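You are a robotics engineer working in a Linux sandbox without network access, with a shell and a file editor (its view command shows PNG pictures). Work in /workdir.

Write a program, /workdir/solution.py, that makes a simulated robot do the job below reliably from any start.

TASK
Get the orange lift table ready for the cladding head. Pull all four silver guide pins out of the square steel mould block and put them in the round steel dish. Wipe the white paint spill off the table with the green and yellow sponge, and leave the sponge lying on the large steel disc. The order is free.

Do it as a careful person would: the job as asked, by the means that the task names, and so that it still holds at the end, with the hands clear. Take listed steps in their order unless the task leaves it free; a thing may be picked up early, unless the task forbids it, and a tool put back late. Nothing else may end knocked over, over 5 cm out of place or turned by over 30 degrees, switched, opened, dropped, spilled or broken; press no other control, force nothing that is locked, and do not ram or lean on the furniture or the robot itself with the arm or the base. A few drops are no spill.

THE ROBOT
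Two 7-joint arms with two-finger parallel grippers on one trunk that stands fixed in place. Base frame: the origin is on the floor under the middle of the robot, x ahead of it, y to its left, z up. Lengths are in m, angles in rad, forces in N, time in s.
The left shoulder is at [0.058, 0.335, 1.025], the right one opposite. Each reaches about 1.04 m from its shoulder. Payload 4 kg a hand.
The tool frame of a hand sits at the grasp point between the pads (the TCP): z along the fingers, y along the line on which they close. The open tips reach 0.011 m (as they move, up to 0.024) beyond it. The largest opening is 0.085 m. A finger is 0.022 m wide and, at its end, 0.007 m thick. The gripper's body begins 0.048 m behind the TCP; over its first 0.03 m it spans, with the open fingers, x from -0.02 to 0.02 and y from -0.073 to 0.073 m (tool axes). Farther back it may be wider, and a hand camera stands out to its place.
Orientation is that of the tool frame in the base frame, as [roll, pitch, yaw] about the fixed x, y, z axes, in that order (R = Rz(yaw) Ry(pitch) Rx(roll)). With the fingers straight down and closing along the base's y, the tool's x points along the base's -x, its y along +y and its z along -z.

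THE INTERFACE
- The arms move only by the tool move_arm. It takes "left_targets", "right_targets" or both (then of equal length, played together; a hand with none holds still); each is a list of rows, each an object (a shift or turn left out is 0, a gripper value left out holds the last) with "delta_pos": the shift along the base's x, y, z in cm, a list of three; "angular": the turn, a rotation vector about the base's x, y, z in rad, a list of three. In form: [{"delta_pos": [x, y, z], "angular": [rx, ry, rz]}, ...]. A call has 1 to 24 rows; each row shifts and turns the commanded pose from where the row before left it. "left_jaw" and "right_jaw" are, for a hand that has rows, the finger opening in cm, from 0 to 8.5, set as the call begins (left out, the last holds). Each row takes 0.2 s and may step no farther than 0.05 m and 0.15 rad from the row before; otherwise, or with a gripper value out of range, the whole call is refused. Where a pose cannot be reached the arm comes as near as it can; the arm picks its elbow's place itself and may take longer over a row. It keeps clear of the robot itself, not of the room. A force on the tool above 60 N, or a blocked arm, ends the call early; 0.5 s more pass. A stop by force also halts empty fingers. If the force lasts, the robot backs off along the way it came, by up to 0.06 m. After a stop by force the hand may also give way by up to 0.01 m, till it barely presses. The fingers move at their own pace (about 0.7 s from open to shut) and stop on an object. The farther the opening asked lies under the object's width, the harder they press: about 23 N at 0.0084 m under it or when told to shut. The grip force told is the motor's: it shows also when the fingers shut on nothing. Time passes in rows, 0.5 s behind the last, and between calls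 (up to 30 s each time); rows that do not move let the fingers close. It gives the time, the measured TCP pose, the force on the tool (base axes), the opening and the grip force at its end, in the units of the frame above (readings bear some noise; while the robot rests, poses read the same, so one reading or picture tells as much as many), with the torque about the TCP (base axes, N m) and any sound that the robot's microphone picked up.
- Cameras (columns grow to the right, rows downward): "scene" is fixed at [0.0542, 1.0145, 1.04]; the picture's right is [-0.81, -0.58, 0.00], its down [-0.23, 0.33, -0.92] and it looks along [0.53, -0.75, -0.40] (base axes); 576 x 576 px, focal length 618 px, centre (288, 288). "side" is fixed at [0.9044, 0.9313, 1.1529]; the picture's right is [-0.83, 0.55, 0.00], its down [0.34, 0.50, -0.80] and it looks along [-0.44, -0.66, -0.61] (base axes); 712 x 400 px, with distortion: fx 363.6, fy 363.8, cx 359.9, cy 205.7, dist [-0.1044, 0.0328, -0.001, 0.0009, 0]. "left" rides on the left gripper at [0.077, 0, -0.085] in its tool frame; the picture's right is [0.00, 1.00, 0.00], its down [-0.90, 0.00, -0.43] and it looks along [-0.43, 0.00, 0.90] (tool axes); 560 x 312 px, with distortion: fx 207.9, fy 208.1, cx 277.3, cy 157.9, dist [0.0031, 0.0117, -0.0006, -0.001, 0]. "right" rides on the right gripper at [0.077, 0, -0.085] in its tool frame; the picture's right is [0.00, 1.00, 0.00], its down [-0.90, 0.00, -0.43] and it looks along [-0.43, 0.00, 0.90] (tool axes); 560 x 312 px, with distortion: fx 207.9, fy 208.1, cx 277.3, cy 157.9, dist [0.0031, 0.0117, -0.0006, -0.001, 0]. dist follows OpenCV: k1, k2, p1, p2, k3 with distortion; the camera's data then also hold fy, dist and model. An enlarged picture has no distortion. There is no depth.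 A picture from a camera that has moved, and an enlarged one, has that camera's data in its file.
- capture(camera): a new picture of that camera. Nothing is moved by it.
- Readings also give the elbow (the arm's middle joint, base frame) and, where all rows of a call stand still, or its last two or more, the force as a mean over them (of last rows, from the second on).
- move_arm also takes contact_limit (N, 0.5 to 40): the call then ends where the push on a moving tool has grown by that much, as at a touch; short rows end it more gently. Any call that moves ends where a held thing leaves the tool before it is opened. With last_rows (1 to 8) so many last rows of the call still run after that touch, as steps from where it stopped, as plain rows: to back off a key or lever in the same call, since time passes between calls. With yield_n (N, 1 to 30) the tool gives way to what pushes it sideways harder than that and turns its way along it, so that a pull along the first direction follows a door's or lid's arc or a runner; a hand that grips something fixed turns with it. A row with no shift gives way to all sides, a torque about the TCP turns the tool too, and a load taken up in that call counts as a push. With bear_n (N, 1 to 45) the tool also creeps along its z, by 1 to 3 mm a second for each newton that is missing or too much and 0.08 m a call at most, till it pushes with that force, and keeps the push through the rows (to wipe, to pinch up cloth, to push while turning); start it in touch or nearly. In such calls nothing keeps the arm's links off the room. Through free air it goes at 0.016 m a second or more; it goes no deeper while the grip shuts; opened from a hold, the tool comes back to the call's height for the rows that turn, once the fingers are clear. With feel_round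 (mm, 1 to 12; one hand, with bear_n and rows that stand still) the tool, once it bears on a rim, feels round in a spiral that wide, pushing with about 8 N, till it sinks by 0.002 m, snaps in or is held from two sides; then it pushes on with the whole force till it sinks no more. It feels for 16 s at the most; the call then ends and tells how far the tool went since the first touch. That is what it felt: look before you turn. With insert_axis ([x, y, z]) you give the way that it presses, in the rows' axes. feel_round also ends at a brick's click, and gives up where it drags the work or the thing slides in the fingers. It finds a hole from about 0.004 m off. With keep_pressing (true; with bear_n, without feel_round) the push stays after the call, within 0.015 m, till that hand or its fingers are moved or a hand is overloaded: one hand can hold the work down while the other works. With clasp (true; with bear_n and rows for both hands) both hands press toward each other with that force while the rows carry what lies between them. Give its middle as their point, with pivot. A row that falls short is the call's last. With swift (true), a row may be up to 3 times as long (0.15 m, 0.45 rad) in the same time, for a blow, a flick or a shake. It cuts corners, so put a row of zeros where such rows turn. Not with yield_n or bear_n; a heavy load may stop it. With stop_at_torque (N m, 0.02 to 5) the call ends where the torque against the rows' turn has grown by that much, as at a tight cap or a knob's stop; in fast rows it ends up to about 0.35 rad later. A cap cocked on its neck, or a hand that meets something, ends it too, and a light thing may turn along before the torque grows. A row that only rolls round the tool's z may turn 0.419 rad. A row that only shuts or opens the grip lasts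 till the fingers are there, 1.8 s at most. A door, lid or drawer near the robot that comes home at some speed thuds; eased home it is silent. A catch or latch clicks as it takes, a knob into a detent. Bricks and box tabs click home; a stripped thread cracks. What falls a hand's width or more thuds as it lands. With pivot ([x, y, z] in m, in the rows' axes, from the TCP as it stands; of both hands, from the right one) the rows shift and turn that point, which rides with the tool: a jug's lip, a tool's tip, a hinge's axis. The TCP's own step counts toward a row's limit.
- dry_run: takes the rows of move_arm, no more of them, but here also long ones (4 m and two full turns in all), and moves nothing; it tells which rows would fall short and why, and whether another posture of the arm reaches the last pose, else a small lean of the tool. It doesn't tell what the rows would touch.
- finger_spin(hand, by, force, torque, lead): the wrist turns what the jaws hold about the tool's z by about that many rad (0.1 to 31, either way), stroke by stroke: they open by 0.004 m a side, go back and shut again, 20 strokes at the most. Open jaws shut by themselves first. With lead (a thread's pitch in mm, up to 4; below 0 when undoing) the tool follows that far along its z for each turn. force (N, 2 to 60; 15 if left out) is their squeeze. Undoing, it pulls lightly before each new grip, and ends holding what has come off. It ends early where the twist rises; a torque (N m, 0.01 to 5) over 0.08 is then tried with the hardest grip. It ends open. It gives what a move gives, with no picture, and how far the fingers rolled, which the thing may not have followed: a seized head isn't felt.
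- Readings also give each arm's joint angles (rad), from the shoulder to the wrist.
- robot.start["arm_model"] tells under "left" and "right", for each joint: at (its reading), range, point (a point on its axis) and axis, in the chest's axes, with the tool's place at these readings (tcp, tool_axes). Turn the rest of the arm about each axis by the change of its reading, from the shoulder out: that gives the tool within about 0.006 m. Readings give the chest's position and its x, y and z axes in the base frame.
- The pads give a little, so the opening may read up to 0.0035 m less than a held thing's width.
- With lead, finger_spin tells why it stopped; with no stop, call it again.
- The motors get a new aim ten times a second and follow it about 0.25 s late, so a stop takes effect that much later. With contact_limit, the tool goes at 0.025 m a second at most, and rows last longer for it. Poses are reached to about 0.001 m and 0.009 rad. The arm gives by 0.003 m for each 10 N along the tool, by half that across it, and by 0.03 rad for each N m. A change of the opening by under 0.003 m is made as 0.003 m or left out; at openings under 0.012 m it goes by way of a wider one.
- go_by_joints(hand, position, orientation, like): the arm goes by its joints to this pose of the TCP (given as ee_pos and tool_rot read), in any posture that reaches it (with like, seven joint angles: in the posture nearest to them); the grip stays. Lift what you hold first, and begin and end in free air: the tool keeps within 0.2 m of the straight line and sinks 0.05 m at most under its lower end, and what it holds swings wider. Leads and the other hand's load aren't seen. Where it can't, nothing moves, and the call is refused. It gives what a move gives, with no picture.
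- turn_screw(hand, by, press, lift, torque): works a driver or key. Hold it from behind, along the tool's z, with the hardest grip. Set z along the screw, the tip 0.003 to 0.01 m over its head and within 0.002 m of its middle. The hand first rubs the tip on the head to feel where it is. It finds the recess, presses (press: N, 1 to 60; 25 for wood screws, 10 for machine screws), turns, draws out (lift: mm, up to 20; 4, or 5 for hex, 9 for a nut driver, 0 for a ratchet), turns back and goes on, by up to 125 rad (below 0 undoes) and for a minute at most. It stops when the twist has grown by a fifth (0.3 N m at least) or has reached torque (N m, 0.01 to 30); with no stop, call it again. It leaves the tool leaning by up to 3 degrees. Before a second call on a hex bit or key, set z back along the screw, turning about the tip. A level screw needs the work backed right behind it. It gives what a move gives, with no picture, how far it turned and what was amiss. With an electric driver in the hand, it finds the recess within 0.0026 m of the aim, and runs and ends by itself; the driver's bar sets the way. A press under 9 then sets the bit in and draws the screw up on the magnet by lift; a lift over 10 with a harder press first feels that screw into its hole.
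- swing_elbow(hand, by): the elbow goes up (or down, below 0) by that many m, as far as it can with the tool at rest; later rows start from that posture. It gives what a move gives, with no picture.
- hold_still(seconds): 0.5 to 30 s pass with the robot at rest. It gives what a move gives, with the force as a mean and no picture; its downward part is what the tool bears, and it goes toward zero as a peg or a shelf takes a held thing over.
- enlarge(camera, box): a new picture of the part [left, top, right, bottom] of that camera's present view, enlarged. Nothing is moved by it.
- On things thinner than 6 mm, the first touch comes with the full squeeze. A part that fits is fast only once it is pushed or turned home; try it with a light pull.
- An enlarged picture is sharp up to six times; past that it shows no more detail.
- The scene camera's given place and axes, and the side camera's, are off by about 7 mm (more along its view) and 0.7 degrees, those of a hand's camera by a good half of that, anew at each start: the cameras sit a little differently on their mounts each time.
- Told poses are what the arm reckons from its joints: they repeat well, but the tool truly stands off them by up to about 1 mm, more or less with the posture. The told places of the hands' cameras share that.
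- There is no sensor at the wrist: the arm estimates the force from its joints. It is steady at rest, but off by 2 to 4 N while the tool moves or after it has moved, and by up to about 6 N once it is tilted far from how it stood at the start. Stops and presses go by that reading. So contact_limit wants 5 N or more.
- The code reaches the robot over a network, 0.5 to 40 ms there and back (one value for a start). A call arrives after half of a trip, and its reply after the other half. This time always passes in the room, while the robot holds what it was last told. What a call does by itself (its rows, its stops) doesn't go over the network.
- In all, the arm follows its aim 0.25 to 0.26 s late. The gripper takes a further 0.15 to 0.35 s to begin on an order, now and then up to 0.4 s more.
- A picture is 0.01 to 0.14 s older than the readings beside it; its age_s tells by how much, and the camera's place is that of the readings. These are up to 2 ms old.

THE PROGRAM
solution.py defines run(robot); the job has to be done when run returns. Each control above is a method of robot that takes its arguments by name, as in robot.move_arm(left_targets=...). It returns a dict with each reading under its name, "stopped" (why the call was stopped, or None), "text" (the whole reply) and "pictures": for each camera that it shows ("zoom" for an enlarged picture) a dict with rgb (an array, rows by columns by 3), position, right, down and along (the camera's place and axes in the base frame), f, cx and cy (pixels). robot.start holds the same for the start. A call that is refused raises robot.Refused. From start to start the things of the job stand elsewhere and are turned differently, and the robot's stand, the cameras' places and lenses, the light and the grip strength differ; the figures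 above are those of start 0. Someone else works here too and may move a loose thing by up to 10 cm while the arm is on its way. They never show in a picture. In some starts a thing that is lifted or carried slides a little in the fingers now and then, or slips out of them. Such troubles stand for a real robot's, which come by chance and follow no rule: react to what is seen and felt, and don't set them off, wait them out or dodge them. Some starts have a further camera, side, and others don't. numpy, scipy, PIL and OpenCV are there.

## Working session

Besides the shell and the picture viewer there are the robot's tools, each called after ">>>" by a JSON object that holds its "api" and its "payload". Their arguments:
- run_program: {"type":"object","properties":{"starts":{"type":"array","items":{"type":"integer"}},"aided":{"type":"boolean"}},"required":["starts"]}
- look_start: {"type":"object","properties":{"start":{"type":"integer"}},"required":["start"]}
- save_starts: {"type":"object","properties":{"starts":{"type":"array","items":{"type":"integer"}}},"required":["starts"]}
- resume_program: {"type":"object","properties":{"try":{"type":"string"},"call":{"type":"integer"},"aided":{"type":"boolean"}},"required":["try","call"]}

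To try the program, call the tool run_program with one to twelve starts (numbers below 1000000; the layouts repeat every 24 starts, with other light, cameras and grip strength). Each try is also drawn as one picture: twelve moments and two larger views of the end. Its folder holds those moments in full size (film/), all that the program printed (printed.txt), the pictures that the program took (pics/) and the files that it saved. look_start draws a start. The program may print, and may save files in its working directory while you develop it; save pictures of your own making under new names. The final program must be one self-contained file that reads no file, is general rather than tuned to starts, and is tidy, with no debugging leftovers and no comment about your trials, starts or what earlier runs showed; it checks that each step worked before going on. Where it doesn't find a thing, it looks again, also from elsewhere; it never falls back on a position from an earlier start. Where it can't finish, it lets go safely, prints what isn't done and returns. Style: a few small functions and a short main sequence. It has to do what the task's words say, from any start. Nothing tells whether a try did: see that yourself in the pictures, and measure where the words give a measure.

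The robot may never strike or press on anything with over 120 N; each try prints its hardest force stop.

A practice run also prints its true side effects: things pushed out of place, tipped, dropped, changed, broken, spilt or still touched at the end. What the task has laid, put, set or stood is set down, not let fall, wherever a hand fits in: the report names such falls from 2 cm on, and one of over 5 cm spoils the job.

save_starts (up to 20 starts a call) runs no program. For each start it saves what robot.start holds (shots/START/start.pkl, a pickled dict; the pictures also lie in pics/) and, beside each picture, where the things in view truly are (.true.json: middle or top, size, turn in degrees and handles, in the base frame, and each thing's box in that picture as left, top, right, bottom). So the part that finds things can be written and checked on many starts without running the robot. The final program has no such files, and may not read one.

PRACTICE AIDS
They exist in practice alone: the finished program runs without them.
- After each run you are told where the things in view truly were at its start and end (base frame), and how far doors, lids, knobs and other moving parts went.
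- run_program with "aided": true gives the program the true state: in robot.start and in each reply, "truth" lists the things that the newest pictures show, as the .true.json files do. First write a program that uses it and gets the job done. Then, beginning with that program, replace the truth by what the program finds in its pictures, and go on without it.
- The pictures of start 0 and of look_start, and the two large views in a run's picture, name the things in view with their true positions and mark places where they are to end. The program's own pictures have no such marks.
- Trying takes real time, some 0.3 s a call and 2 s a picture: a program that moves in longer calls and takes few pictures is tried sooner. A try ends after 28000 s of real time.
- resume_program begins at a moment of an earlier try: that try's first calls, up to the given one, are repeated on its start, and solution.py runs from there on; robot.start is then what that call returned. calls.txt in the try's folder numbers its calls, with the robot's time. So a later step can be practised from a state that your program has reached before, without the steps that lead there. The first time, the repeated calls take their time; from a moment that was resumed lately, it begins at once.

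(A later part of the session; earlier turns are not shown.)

View /workdir/dev/m_scene0.png

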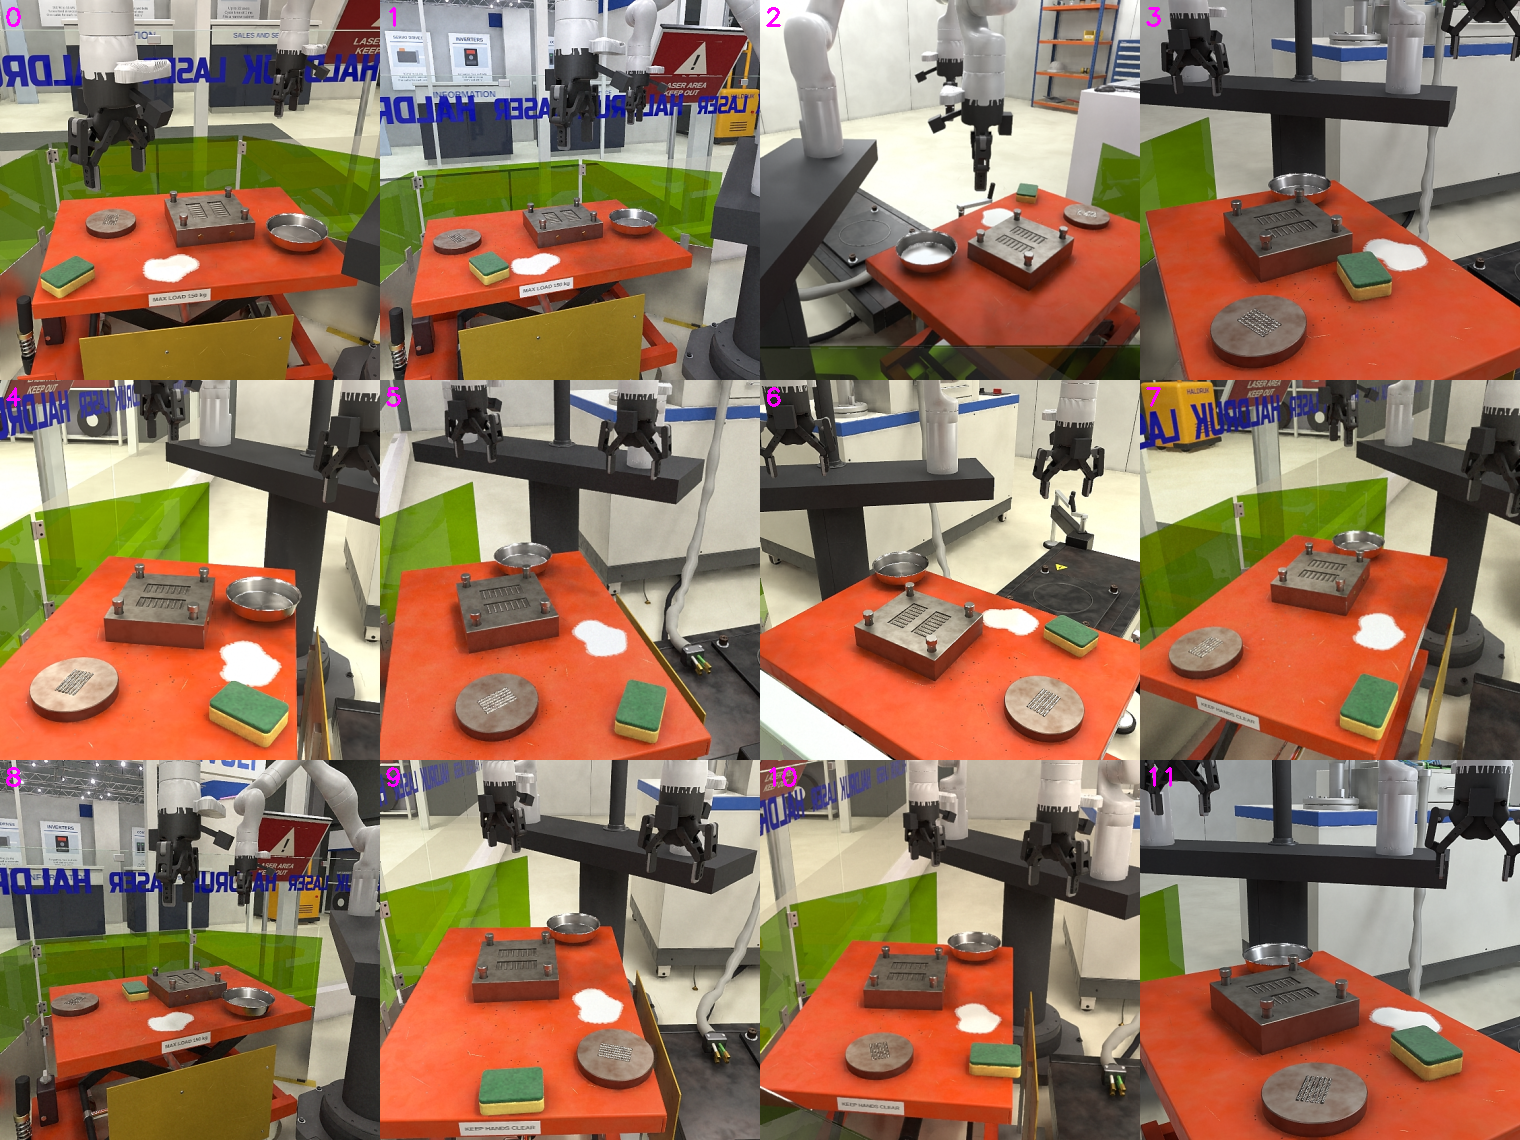

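View /workdir/dev/m_scene1.png

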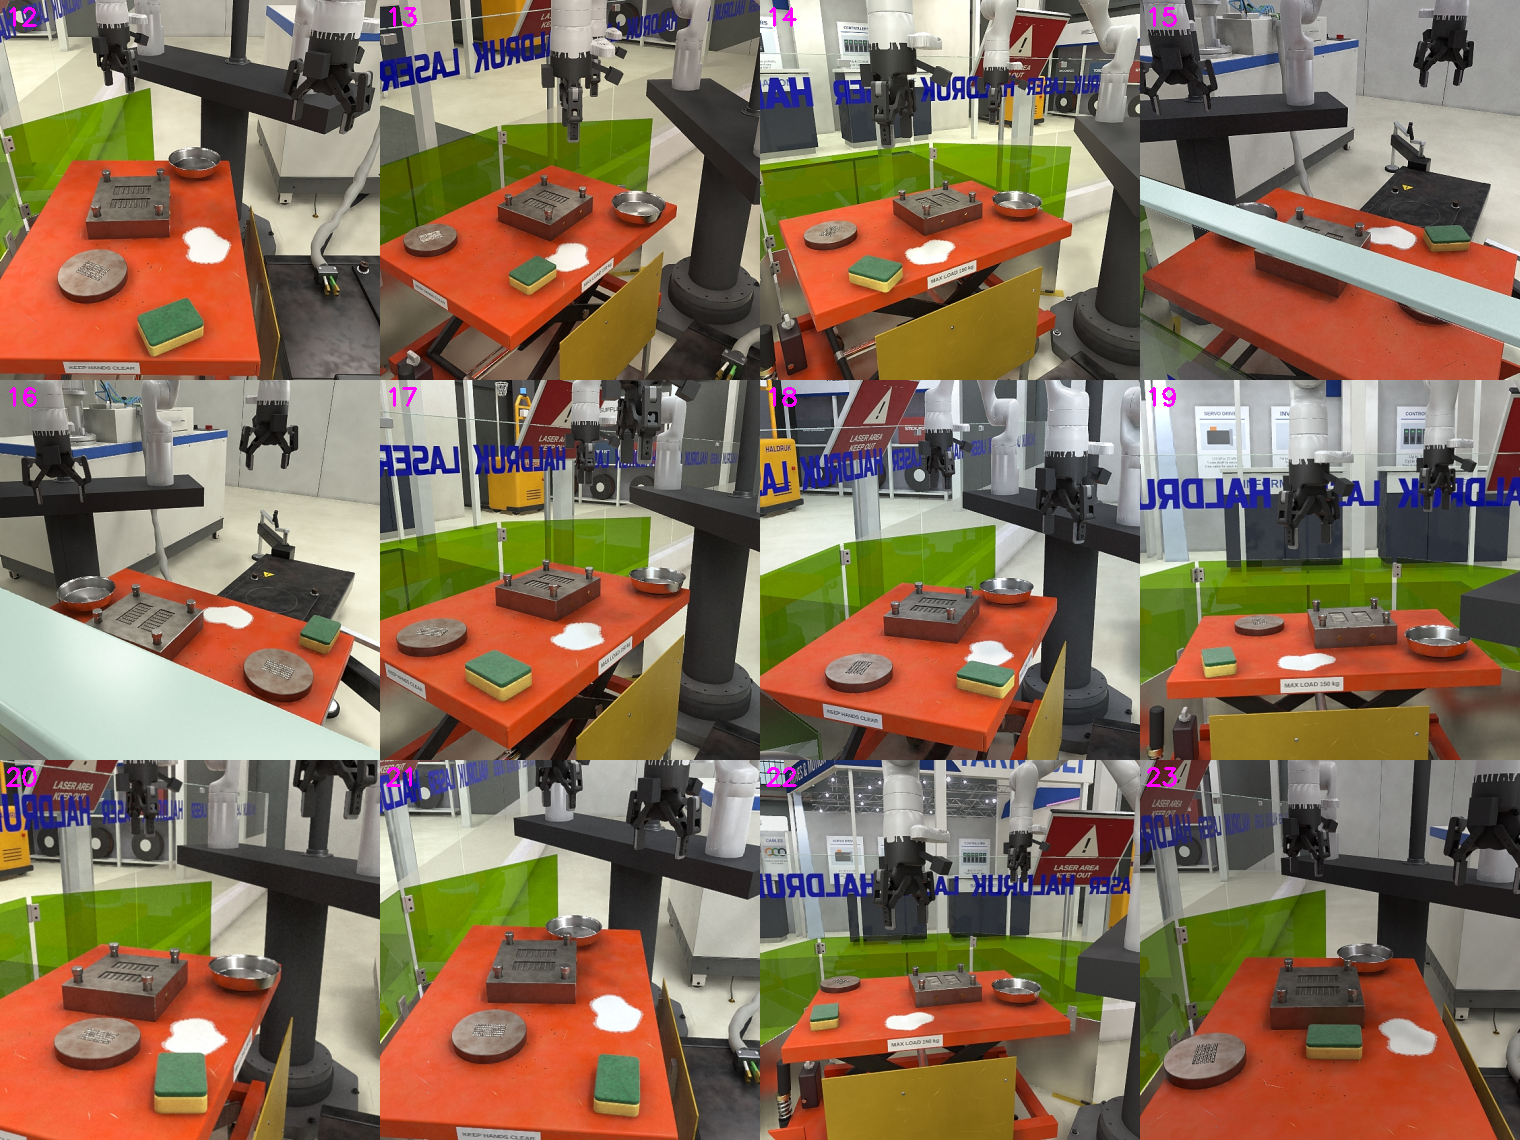

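View /workdir/dev/m_right0.png

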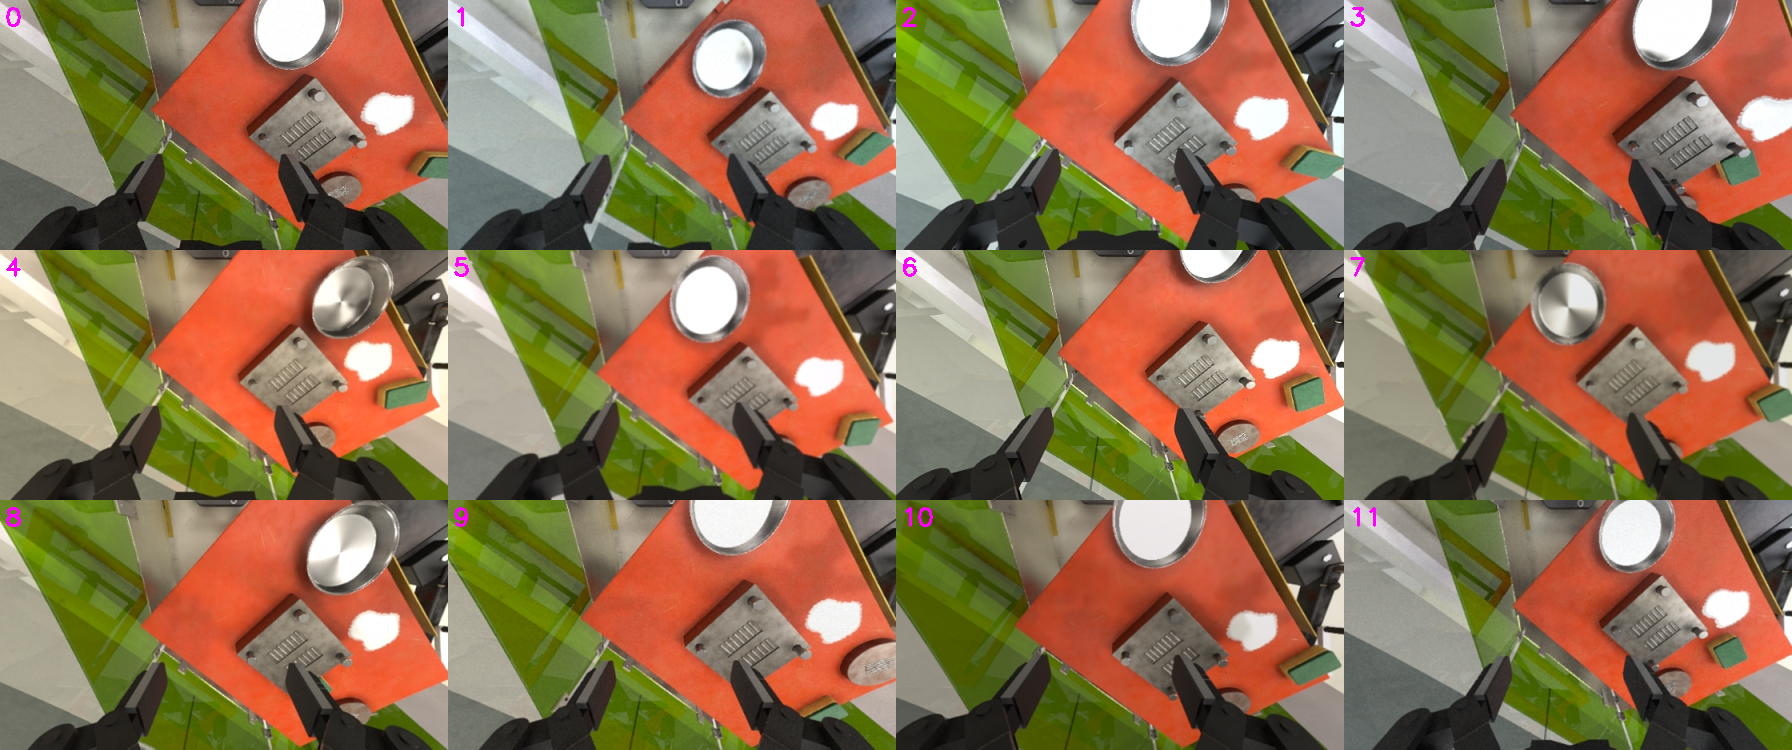

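View /workdir/dev/m_left0.png

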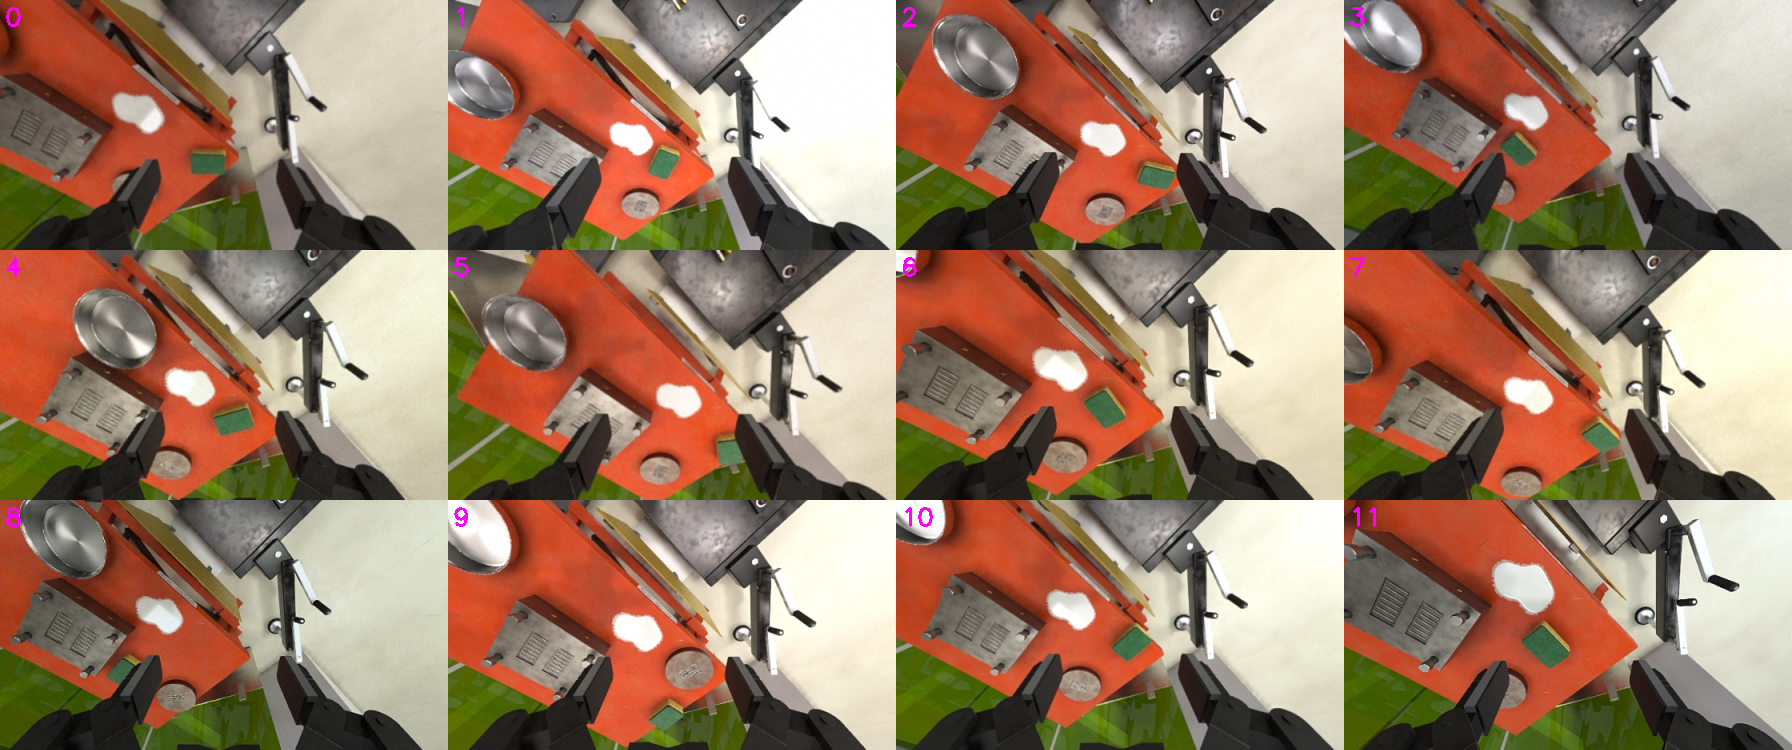

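```bash
cd /workdir && cat > dev/lib.py <<'E'
import numpy as np, cv2, pickle
from scipy.spatial.transform import Rotation as Rot

def tool(yaw=0.0, tilt=0.0):
    """yaw 0: camera toward the robot; tilt>0 swings the fingers toward the heading."""
    return Rot.from_euler('z', yaw) * Rot.from_euler('y', -tilt) * Rot.from_euler('y', np.pi)

class Bot:
    def __init__(s, robot):
        s.r = robot; s.last = robot.start
    def pose(s, h='left'):
        return np.array(s.last[h+'_ee_pos']), Rot.from_euler('xyz', s.last[h+'_tool_rot'])
    def call(s, name, **k):
        s.last = getattr(s.r, name)(**k); return s.last
    def go(s, p=None, R=None, h='left', step=0.04, turn=0.13, jaw=None, **k):
        p0, R0 = s.pose(h)
        d = np.zeros(3) if p is None else np.array(p) - p0
        w = np.zeros(3) if R is None else (R * R0.inv()).as_rotvec()
        n = int(max(1, np.ceil(np.linalg.norm(d)/step), np.ceil(np.linalg.norm(w)/turn)))
        rows = [dict(delta_pos=(d/n*100).tolist(), angular=(w/n).tolist())]*n
        if jaw is not None: k[h+'_jaw'] = jaw*100
        for i in range(0, n, 24):
            s.call('move_arm', **{h+'_targets': rows[i:i+24]}, **k)
            if s.last['stopped']: break
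        return s.last
    def jaw(s, w, h='left', n=5):
        return s.call('move_arm', **{h+'_targets': [{}]*n, h+'_jaw': w*100})
    def show(s, tag, h='left'):
        l = s.last
        print(tag, 't', l['time_s'], l[h+'_ee_pos'], l[h+'_tool_rot'], 'F', l[h+'_force'], 'T', l[h+'_torque'], 'w', l[h+'_width'], l[h+'_gripper_force'], 'stop', l['stopped'], flush=True)
    def zoom(s, cam, pic, P, half):
        u, v = project(pic, P)
        H, W = pic['rgb'].shape[:2]
        box = [int(max(0,u-half)), int(max(0,v-half)), int(min(W,u+half)), int(min(H,v+half))]
        return s.r.enlarge(camera=cam, box=box)

def project(pic, P):
    d = np.array(P) - pic['position']
    z = d @ pic['along']
    return pic['cx'] + pic['f']*(d @ pic['right'])/z, pic['cy'] + pic.get('fy', pic['f'])*(d @ pic['down'])/z
E
cat > dev/e1.py <<'E'
def run(robot):
    b = Bot(robot)
    T = robot.start['truth']
    print(type(T), T if not isinstance(T, list) else [t['name'] for t in T])
    sc = robot.start['pictures']['scene']
    r = robot.enlarge(camera='scene', box=[80, 0, 300, 300]); print(r['text']); print({k:(v if k!='rgb' else v.shape) for k,v in r['pictures']['zoom'].items()})
    r = robot.enlarge(camera='scene', box=[330, 290, 400, 360]); print({k:(v if k!='rgb' else v.shape) for k,v in r['pictures']['zoom'].items()})
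    r = b.go([0.35, -0.3, 0.9], h='right'); print(r['text']); print(list(r.keys()), list(r['pictures']))
    r = b.go([0.55, 0.28, 0.92], tool(0, 0)); b.show('over')
    r = robot.capture(camera='left'); print(r['text'])
    r = robot.enlarge(camera='left', box=[0, 0, 560, 312]); print({k:(v if k!='rgb' else v.shape) for k,v in r['pictures']['zoom'].items()})
    r = b.go([0.466, 0.196, 0.66], tool(0, 0)); b.show('pin')
    pic = robot.capture(camera='left')['pictures']['left']
    r = b.zoom('left', pic, [0.466, 0.196, 0.58], 50); print({k:(v if k!='rgb' else v.shape) for k,v in r['pictures']['zoom'].items()})
    r = b.go([0.466, 0.196, 0.584], step=0.02); b.show('down')
    b.jaw(0); b.show('shut')
    for i in range(6):
        p, R = b.pose()
        b.go(p + [0, 0, 0.008], step=0.004); b.show('pull')
    b.go([0.466, 0.196, 0.66]); b.show('up')
    pic = robot.capture(camera='left')['pictures']['left']
    b.zoom('scene', sc, [0.466, 0.196, 0.65], 45)
    b.go([0.348, 0.144, 0.66]); b.show('dish')
    pic = robot.capture(camera='left')['pictures']['left']
    b.go([0.348, 0.144, 0.585]); b.show('low')
    r = b.go([0.348, 0.144, 0.555], step=0.003, contact_limit=5); b.show('touch'); print(r['text'])
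    b.jaw(0.04); b.show('open')
    b.go([0.348, 0.144, 0.68]); b.show('dish')
    pic = robot.capture(camera='left')['pictures']['left']
    b.zoom('scene', sc, [0.348, 0.144, 0.55], 60)
    for x in (0.75, 0.8, 0.85):
        r = robot.dry_run(left_targets=[dict(delta_pos=[(x-0.348)*100, 20, -12])]); print(r['text']); print({k:v for k,v in r.items() if k not in('text','truth')})
E
cat dev/lib.py dev/e1.py > solution.py
```

```text
(no output)
```

>>> {"api": "run_program", "payload": {"starts": [0], "aided": true}}

```text
start 0: the program ran to its end; ended at 28 s after 31 calls; force stops 0; side effects: sponge was laid on the spill, not wiped over it; picture: runs/003_start0/film.png
truly, at the start (base frame, m): guide pin middle [0.571, 0.312, 0.564], turned -135.0 degrees; steel parts dish middle [0.348, 0.144, 0.536], turned -51.0 degrees; guide pin middle [0.466, 0.196, 0.564], turned -135.0 degrees; guide pin middle [0.672, 0.221, 0.564], turned -135.0 degrees; guide pin middle [0.568, 0.105, 0.564], turned -135.0 degrees; sponge middle [0.67, 0.586, 0.531]; large steel disc middle [0.775, 0.359, 0.526], turned -56.0 degrees; mould block middle [0.569, 0.209, 0.54], turned -132.0 degrees; lift table top middle [0.599, 0.256, 0.507], slid to -0.0 (shut -0.16, open 0.16)
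truly, at the end (base frame, m): guide pin middle [0.571, 0.312, 0.564], turned -135.0 degrees; steel parts dish middle [0.348, 0.144, 0.536], turned -51.0 degrees; guide pin middle [0.346, 0.145, 0.558], turned -134.0 degrees; guide pin middle [0.672, 0.221, 0.564], turned -135.0 degrees; guide pin middle [0.568, 0.105, 0.564], turned -135.0 degrees; sponge middle [0.67, 0.586, 0.531]; large steel disc middle [0.775, 0.359, 0.526], turned -56.0 degrees; mould block middle [0.569, 0.209, 0.54], turned -132.0 degrees; lift table top middle [0.599, 0.256, 0.507], slid to -0.0 (shut -0.16, open 0.16)
truly, parts that move: lift table top slides from -160 (shut) to 160 (open) mm: -0 at the start, -0 to -0 on the way, -0 at the end; inner lift cross arm turns from -22 (shut) to 26 (open) degrees: -0 at the start, -0 to -0 on the way, -0 at the end; outer lift cross arm turns from -22 (shut) to 26 (open) degrees: -0 at the start, -0 to -0 on the way, -0 at the end; right screen wing turns from 0 (shut) to 47 (open) degrees: -0 at the start, -0 to -0 on the way, -0 at the end
.09, -0.08, 0.09] w 0.0205 23.1 stop stopped in row 3 (left hand): the force on the tool changed by as much as was asked; the commanded pose now lies on the row's line, as far along as the tool got
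time_s: 24.7
left_ee_pos: [0.3485, 0.1435, 0.5832]
left_tool_rot: [3.14, -0.003, -3.14]
left_force: [0.2, -1.4, 0.3]
left_torque: [0.09, -0.08, 0.09]
left_width: 0.0205
left_gripper_force: 23.1
left_joint angles: [0.415, 1.148, -0.201, 2.122, -1.004, -0.216, -2.651]
left_elbow: [0.4129, 0.18, 1.1981]
right_ee_pos: [0.3503, -0.3002, 0.9002]
right_tool_rot: [3.141, 0.0, 3.142]
right_force: [1.6, -0.5, -0.2]
right_torque: [0.13, 0.26, -0.16]
right_width: 0.0853
right_gripper_force: 0.1
right_joint angles: [-0.061, 0.19, -0.183, 2.199, 0.051, 0.756, 2.985]
right_elbow: [0.1379, -0.3399, 1.438]
left joints allow a turn about the tool's z of: [6.283, -0.873]
chest position: [0.0, -0.0001, 1.0249]
chest axes: [[1.0, 0.0, 0.0], [0.0, 1.0, 0.0], [0.0, 0.0, 1.0]]
stopped in row 3 (left hand): the force on the tool changed by as much as was asked; the commanded pose now lies on the row's line, as far along as the tool got
open t 26.8 [0.3485, 0.1435, 0.5832] [3.14, -0.003, -3.14] F [-0.2, -1.5, 0.1] T [0.09, -0.08, 0.09] w 0.0403 0.0 stop None
dish t 28.1 [0.3475, 0.1441, 0.6807] [-3.142, -0.004, -3.14] F [-0.2, 0.6, 0.5] T [-0.24, 0.05, -0.12] w 0.0403 0.1 stop None
every row is in reach
{'stopped': None, 'every row is in reach': '', 'pictures': {}}
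left hand would fall short: row 1 (row 1: joint 7 at its end (1 is at the shoulder); short by 0.025 m and 0.0 rad; no clear posture reaches the last pose from here; it does with the tool turned by [0.0, -0.262, 0.0] rad about the base axes)
{'stopped': None, 'left hand would fall short': 'row 1 (row 1: joint 7 at its end (1 is at the shoulder); short by 0.025 m and 0.0 rad; no clear posture reaches the last pose from here; it does with the tool turned by [0.0, -0.262, 0.0] rad about the base axes)', 'pictures': {}}
left hand would fall short: row 1 (row 1: joint 7 at its end (1 is at the shoulder); short by 0.078 m and 0.0 rad; no clear posture reaches the last pose from here; it does with the tool turned by [0.0, -0.524, 0.0] rad about the base axes)
{'stopped': None, 'left hand would fall short': 'row 1 (row 1: joint 7 at its end (1 is at the shoulder); short by 0.078 m and 0.0 rad; no clear posture reaches the last pose from here; it does with the tool turned by [0.0, -0.524, 0.0] rad about the base axes)', 'pictures': {}}
```

```bash
cd /workdir && ls -R runs/003_start0 | head -70; cut -c1-400 runs/003_start0/printed.txt | grep -v '^right_\|^chest\|^left_' | head -60; cat runs/003_start0/calls.txt | cut -c1-150
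```

```text
runs/003_start0:
calls.txt
film
film.png
pics
printed.txt
solution.py

runs/003_start0/film:
00_0s.png
01_0s.png
02_6s.png
03_6s.png
04_13s.png
05_13s.png
06_19s.png
07_19s.png
08_25s.png
09_25s.png
10_28s.png
11_28s.png

runs/003_start0/pics:
000_left.json
000_left.png
000_right.json
000_right.png
000_scene.json
000_scene.png
000_side.json
000_side.png
001_zoom.json
001_zoom.png
002_zoom.json
002_zoom.png
006_left.json
006_left.png
007_zoom.json
007_zoom.png
009_left.json
009_left.png
010_zoom.json
010_zoom.png
022_left.json
022_left.png
023_zoom.json
023_zoom.png
025_left.json
025_left.png
031_left.json
031_left.png
032_zoom.json
032_zoom.png
<class 'list'> ['guide pin', 'steel parts dish', 'guide pin', 'guide pin', 'guide pin', 'sponge', 'large steel disc', 'mould block', 'lift table top']
1.92 times; it has an f, cx and cy of its own
{'position': array([0.0542, 1.0145, 1.04  ]), 'right': array([-0.8145, -0.5802,  0.    ]), 'down': array([-0.2323,  0.326 , -0.9164]), 'along': array([ 0.5317, -0.7464, -0.4003]), 'f': 1186.3, 'cx': 476.2, 'cy': 553.0, 'age_s': 0.017, 'rgb': (576, 576, 3)}
{'position': array([0.0542, 1.0145, 1.04  ]), 'right': array([-0.8145, -0.5802,  0.    ]), 'down': array([-0.2323,  0.326 , -0.9164]), 'along': array([ 0.5317, -0.7464, -0.4003]), 'f': 5084.1, 'cx': -345.6, 'cy': -16.5, 'age_s': 0.047, 'rgb': (576, 576, 3)}
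time_s: 2.4
right joints allow a turn about the tool's z of: [6.283, -0.175]
['stopped', 'text', 'time_s', 'left_ee_pos', 'left_tool_rot', 'left_force', 'left_torque', 'left_width', 'left_gripper_force', 'left_joint angles', 'left_elbow', 'right_ee_pos', 'right_tool_rot', 'right_force', 'right_torque', 'right_width', 'right_gripper_force', 'right_joint angles', 'right_elbow', "right joints allow a turn about the tool's z of", 'chest position', 'chest axes', 'truth', 'pictu
over t 5.7 [0.5488, 0.2806, 0.9197] [-3.141, 0.002, 3.142] F [0.0, -1.5, 0.3] T [0.03, 0.02, -0.09] w 0.0853 0.1 stop None
taken
{'position': array([0.471 , 0.2809, 1.0037]), 'right': array([0.0012, 1.    , 0.0019]), 'down': array([ 0.9022, -0.0019,  0.4314]), 'along': array([ 0.4314,  0.0012, -0.9022]), 'f': 209.1, 'cx': 276.7, 'cy': 157.5, 'age_s': 0.03, 'rgb': (312, 560, 3)}
pin t 7.9 [0.4663, 0.1963, 0.66] [3.136, -0.004, -3.141] F [-0.2, 0.0, -0.6] T [-0.11, -0.12, -0.03] w 0.0853 0.0 stop None
{'position': array([0.3886, 0.1964, 0.7441]), 'right': array([0.0013, 1.    , 0.0056]), 'down': array([ 0.9039, -0.0036,  0.4279]), 'along': array([ 0.4279,  0.0045, -0.9039]), 'f': 648.7, 'cx': 286.9, 'cy': 158.6, 'age_s': 0.018, 'rgb': (312, 560, 3)}
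down t 10.0 [0.4669, 0.1951, 0.5844] [3.14, -0.002, 3.141] F [-1.1, -1.3, 1.2] T [0.11, -0.19, 0.07] w 0.0853 0.1 stop None
shut t 13.0 [0.4695, 0.1939, 0.5893] [3.14, 0.002, -3.142] F [-0.3, -1.4, 10.9] T [0.01, 0.01, -0.05] w 0.0205 22.6 stop None
pull t 14.1 [0.4681, 0.1947, 0.5922] [3.135, 0.0, -3.141] F [1.8, -0.5, -1.7] T [0.02, -0.09, -0.12] w 0.0205 22.8 stop None
pull t 15.2 [0.4679, 0.1942, 0.5995] [3.135, 0.0, -3.141] F [1.7, 0.2, -2.8] T [-0.17, 0.04, -0.19] w 0.0205 22.7 stop None
pull t 16.3 [0.4677, 0.1947, 0.6082] [3.135, -0.001, -3.141] F [-0.1, 0.0, -2.2] T [-0.22, 0.0, -0.24] w 0.0205 23.1 stop None
pull t 17.5 [0.4678, 0.1945, 0.6163] [3.135, -0.001, -3.141] F [0.0, 0.3, -2.6] T [-0.01, -0.04, -0.19] w 0.0205 22.6 stop None
pull t 18.6 [0.4678, 0.1948, 0.6245] [3.135, -0.001, -3.141] F [-0.7, -0.7, -2.8] T [-0.06, -0.01, -0.14] w 0.0205 22.5 stop None
pull t 19.7 [0.4676, 0.1946, 0.6324] [3.135, -0.001, -3.141] F [-0.2, -0.4, -2.3] T [0.08, -0.13, -0.06] w 0.0205 22.8 stop None
up t 20.4 [0.466, 0.1964, 0.6602] [3.135, -0.001, -3.141] F [0.5, -1.1, -1.7] T [-0.02, 0.03, -0.1] w 0.0205 22.8 stop None
dish t 22.6 [0.3476, 0.1437, 0.659] [3.138, -0.005, -3.142] F [0.2, 0.0, 0.3] T [-0.03, 0.11, 0.08] w 0.0205 22.9 stop None
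low t 23.5 [0.3478, 0.1435, 0.5855] [3.14, -0.003, -3.14] F [-0.6, -1.0, -1.2] T [0.12, -0.03, 0.08] w 0.0205 22.5 stop None
touch t 24.7 [0.3485, 0.1435, 0.5832] [3.14, -0.003, -3.14] F [0.2, -1.4, 0.3] T [0.09, -0.08, 0.09] w 0.0205 23.1 stop stopped in row 3 (left hand): the force on the tool changed by as much as was asked; the commanded pose now lies on the row's line, as far along as the tool got
time_s: 24.7
left joints allow a turn about the tool's z of: [6.283, -0.873]
stopped in row 3 (left hand): the force on the tool changed by as much as was asked; the commanded pose now lies on the row's line, as far along as the tool got
open t 26.8 [0.3485, 0.1435, 0.5832] [3.14, -0.003, -3.14] F [-0.2, -1.5, 0.1] T [0.09, -0.08, 0.09] w 0.0403 0.0 stop None
dish t 28.1 [0.3475, 0.1441, 0.6807] [-3.142, -0.004, -3.14] F [-0.2, 0.6, 0.5] T [-0.24, 0.05, -0.12] w 0.0403 0.1 stop None
every row is in reach
{'stopped': None, 'every row is in reach': '', 'pictures': {}}
left hand would fall short: row 1 (row 1: joint 7 at its end (1 is at the shoulder); short by 0.025 m and 0.0 rad; no clear posture reaches the last pose from here; it does with the tool turned by [0.0, -0.262, 0.0] rad about the base axes)
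{'stopped': None, 'left hand would fall short': 'row 1 (row 1: joint 7 at its end (1 is at the shoulder); short by 0.025 m and 0.0 rad; no clear posture reaches the last pose from here; it does with the tool turned by [0.0, -0.262, 0.0] rad about the base axes)', 'pictures': {}}
left hand would fall short: row 1 (row 1: joint 7 at its end (1 is at the shoulder); short by 0.078 m and 0.0 rad; no clear posture reaches the last pose from here; it does with the tool turned by [0.0, -0.524, 0.0] rad about the base axes)
{'stopped': None, 'left hand would fall short': 'row 1 (row 1: joint 7 at its end (1 is at the shoulder); short by 0.078 m and 0.0 rad; no clear posture reaches the last pose from here; it does with the tool turned by [0.0, -0.524, 0.0] rad about the base axes)', 'pictures': {}}
1 0.1 s enlarge
2 0.1 s enlarge
3 2.4 s move_arm
4 5.7 s move_arm
5 5.7 s capture
6 5.8 s enlarge
7 7.9 s move_arm
8 7.9 s capture
9 8.0 s enlarge
10 10.0 s move_arm
11 13.0 s move_arm
12 14.1 s move_arm
13 15.2 s move_arm
14 16.3 s move_arm
15 17.5 s move_arm
16 18.6 s move_arm
17 19.7 s move_arm
18 20.4 s move_arm
19 20.4 s capture
20 20.5 s enlarge
21 22.6 s move_arm
22 22.6 s capture
23 23.5 s move_arm
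24 24.7 s move_arm
25 26.8 s move_arm
26 28.1 s move_arm
27 28.1 s capture
28 28.1 s enlarge
29 28.1 s dry_run
30 28.2 s dry_run
31 28.2 s dry_run
```

```bash
cd /workdir && cat > dev/m.py <<'E'
import sys,cv2,numpy as np
# usage: m.py out ncol scale files...
out,nc,sc=sys.argv[1],int(sys.argv[2]),float(sys.argv[3])
ims=[]
for f in sys.argv[4:]:
    a=cv2.imread(f); a=cv2.resize(a,None,fx=sc,fy=sc,interpolation=cv2.INTER_AREA if sc<1 else cv2.INTER_CUBIC)
    p=f.split('/'); cv2.putText(a,(p[1][-8:]+' ' if p[0]=='runs' else '')+p[-1][:-4],(3,14),0,0.45,(255,0,255),1); ims.append(a)
rows=[]
for i in range(0,len(ims),nc):
    r=ims[i:i+nc]; h=max(a.shape[0] for a in r)
    rows.append(np.hstack([np.pad(a,((0,h-a.shape[0]),(0,0),(0,0))) for a in r]))
w=max(r.shape[1] for r in rows)
cv2.imwrite(out,np.vstack([np.pad(r,((0,0),(0,w-r.shape[1]),(0,0))) for r in rows]))
E
P=runs/003_start0/pics; python3 dev/m.py dev/a.png 3 0.9 $P/001_zoom.png $P/002_zoom.png $P/023_zoom.png $P/006_left.png $P/007_zoom.png $P/009_left.png $P/010_zoom.png $P/022_left.png $P/025_left.png $P/031_left.png $P/032_zoom.png
```

```text
(no output)
```

View /workdir/dev/a.png

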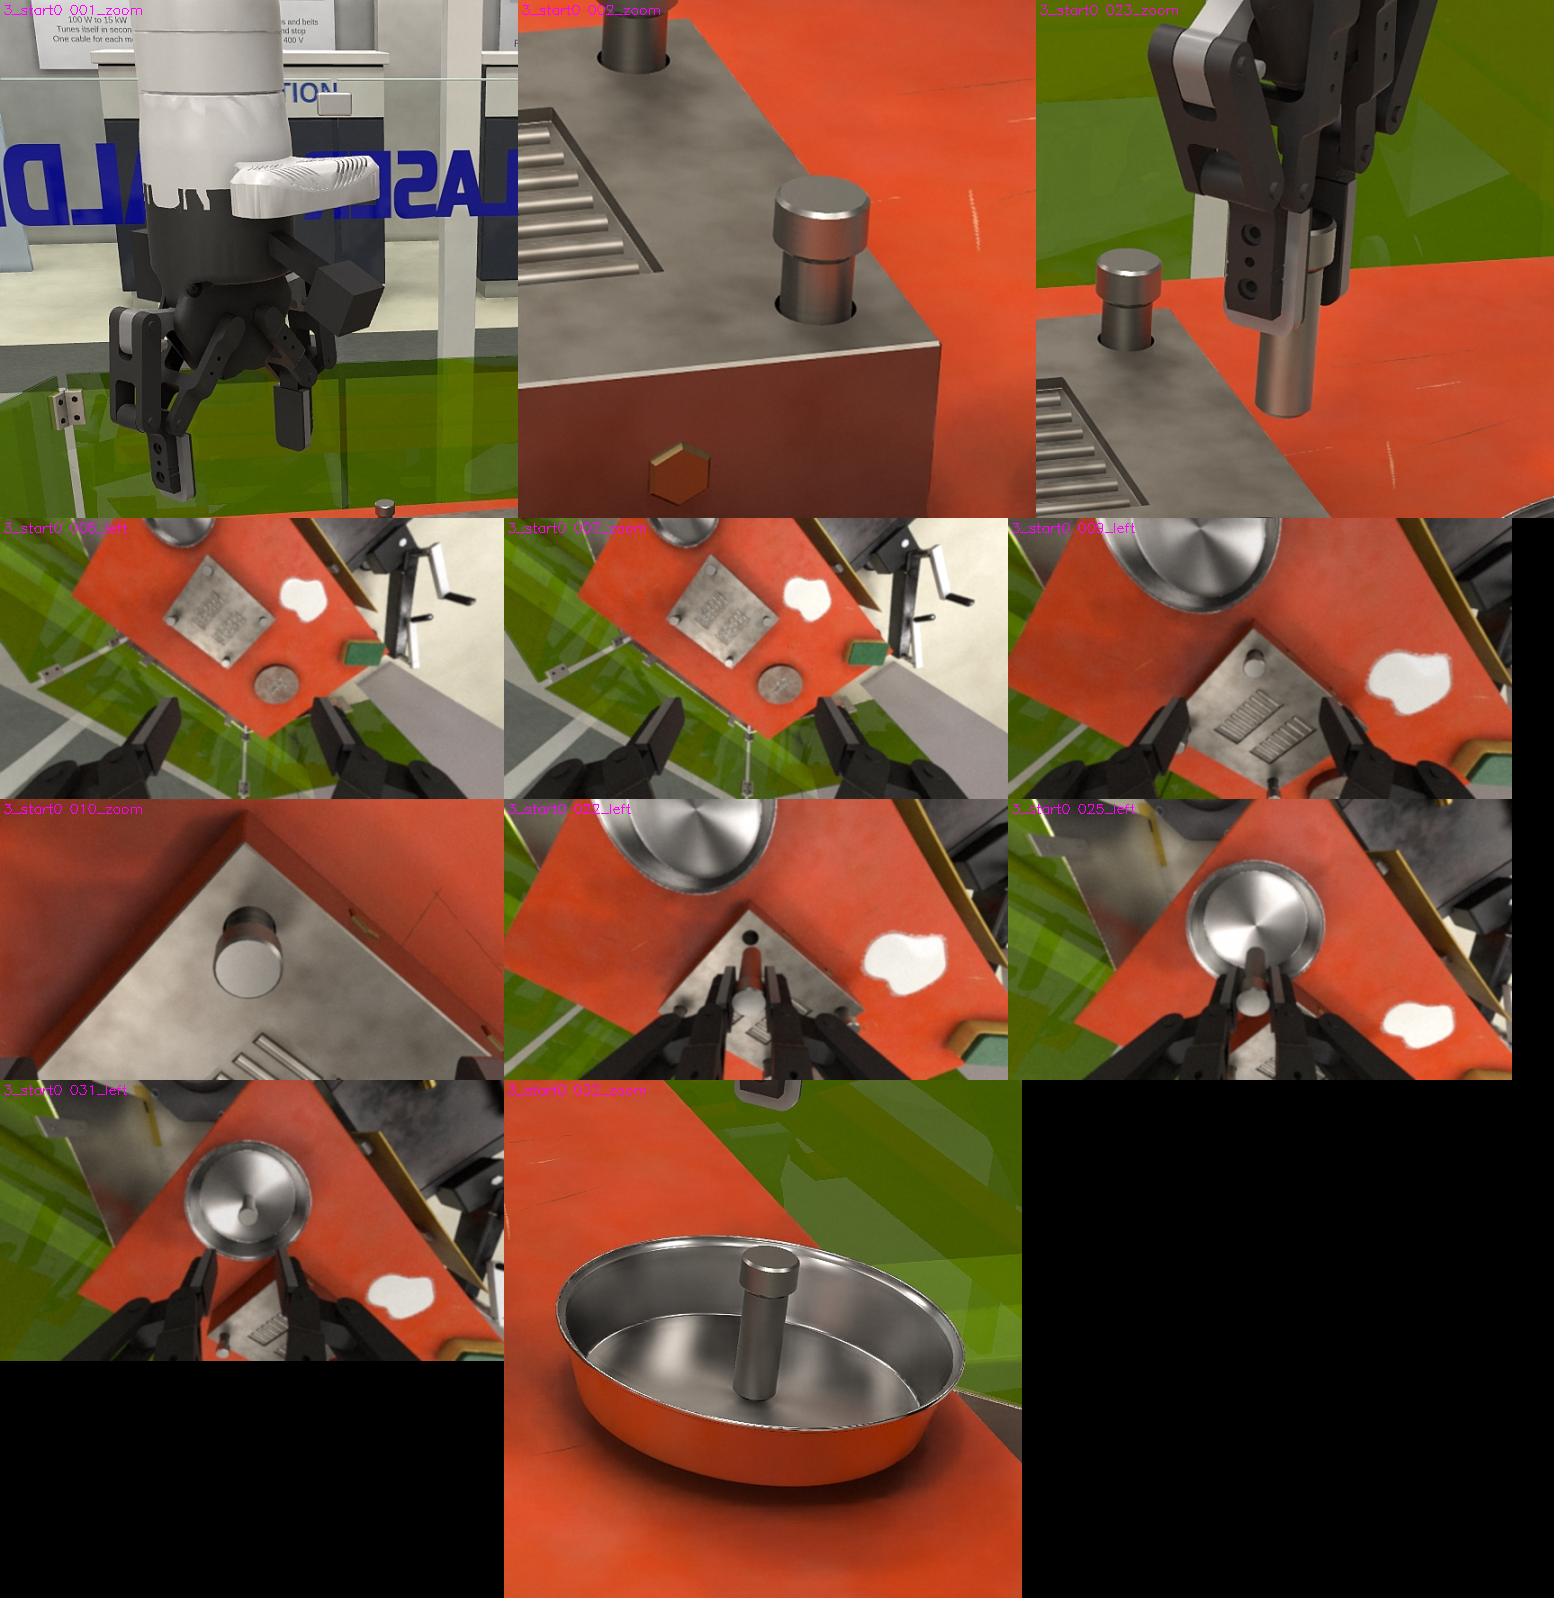

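```bash
cd /workdir && cat > dev/lib.py <<'E'
import numpy as np, cv2, pickle
from scipy.spatial.transform import Rotation as Rot

def tool(yaw=0.0, tilt=0.0):
    return Rot.from_euler('xyz', [np.pi, -tilt, yaw])

class Bot:
    def __init__(s, robot):
        s.r = robot; s.last = robot.start
    def pose(s, h='left'):
        return np.array(s.last[h+'_ee_pos']), Rot.from_euler('xyz', s.last[h+'_tool_rot'])
    def call(s, name, **k):
        s.last = getattr(s.r, name)(**k); return s.last
    def go(s, p=None, R=None, h='left', step=0.04, turn=0.13, jaw=None, **k):
        p0, R0 = s.pose(h)
        d = np.zeros(3) if p is None else np.array(p) - p0
        w = np.zeros(3) if R is None else (R * R0.inv()).as_rotvec()
        n = int(max(1, np.ceil(np.linalg.norm(d)/step), np.ceil(np.linalg.norm(w)/turn)))
        rows = [dict(delta_pos=(d/n*100).tolist(), angular=(w/n).tolist())]*n
        if jaw is not None: k[h+'_jaw'] = jaw*100
        for i in range(0, n, 24):
            s.call('move_arm', **{h+'_targets': rows[i:i+24]}, **k)
            if s.last['stopped']: break
        return s.last
    def jaw(s, w, h='left', n=2):
        return s.call('move_arm', **{h+'_targets': [{}]*n, h+'_jaw': w*100})
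    def show(s, tag, h='left'):
        l = s.last
        print(tag, 't', l['time_s'], l[h+'_ee_pos'], l[h+'_tool_rot'], 'F', l[h+'_force'], 'T', l[h+'_torque'], 'w', l[h+'_width'], l[h+'_gripper_force'], 'q', l[h+'_joint angles'], 'stop', l['stopped'], flush=True)
    def zoom(s, cam, pic, P, half):
        u, v = project(pic, P)
        H, W = pic['rgb'].shape[:2]
        box = [int(max(0,u-half)), int(max(0,v-half)), int(min(W,u+half)), int(min(H,v+half))]
        return s.r.enlarge(camera=cam, box=box)
    def cap(s, cam='left'):
        return s.r.capture(camera=cam)['pictures'][cam]

def project(pic, P):
    d = np.array(P) - pic['position']
    z = d @ pic['along']
    return pic['cx'] + pic['f']*(d @ pic['right'])/z, pic['cy'] + pic.get('fy', pic['f'])*(d @ pic['down'])/z
E
cat > dev/e2.py <<'E'
def run(robot):
    b = Bot(robot)
    sc = robot.start['pictures']['scene']
    b.go([0.35, -0.2, 0.9], h='right')
    b.go([0.55, 0.4, 0.85], tool(1.6, 0)); b.show('half')
    P = np.array([0.55, 0.35, 0.72])
    hd = np.arctan2(P[1]-sc['position'][1], P[0]-sc['position'][0])
    b.go(P, tool(hd+np.pi/2, 0)); b.show('side view')
    b.zoom('scene', sc, P+[0,0,0.08], 95)
    b.jaw(0.021); b.show('21')
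    b.go(P, tool(hd, 0)); b.show('front view')
    b.zoom('scene', sc, P+[0,0,0.08], 95)
    b.jaw(0.085)
    b.go([0.62, 0.26, 0.95], tool(-0.73, 0.2)); b.show('over'); b.cap()
    S = np.array([0.67, 0.586, 0.548])
    b.go(S+[0,0,0.1], tool(np.radians(88), 0)); b.show('above'); b.cap()
    b.go(S, step=0.02); b.show('down')
    b.jaw(0.045); b.show('grip')
    b.zoom('scene', sc, S, 70)
    b.go(S+[0,0,0.06], step=0.02); b.show('lift'); b.cap()
    C = np.array([0.485, 0.43, 0.548]); a = np.radians(48); u = np.array([np.cos(a), np.sin(a), 0]); 
    b.go(C+[0,0,0.08]+0.08*u, tool(a, 0)); b.show('over spill'); b.cap()
    b.go(C+[0,0,0.01]+0.1*u); b.show('near')
    b.go(C-[0,0,0.02]+0.1*u, step=0.003, contact_limit=6); b.show('touch')
    b.zoom('scene', sc, C, 100)
    for k, f in enumerate((5, 5, 10)):
        p, R = b.pose()
        b.go(p + (-0.18 if k % 2 == 0 else 0.18)*u, step=0.015, bear_n=f); b.show('stroke')
        b.zoom('scene', sc, C, 100)
    p, R = b.pose()
    b.go(p+[0,0,0.1]); b.show('up'); b.cap()
    b.zoom('scene', sc, C, 100)
E
cat dev/lib.py dev/e2.py > solution.py
```

```text
(no output)
```

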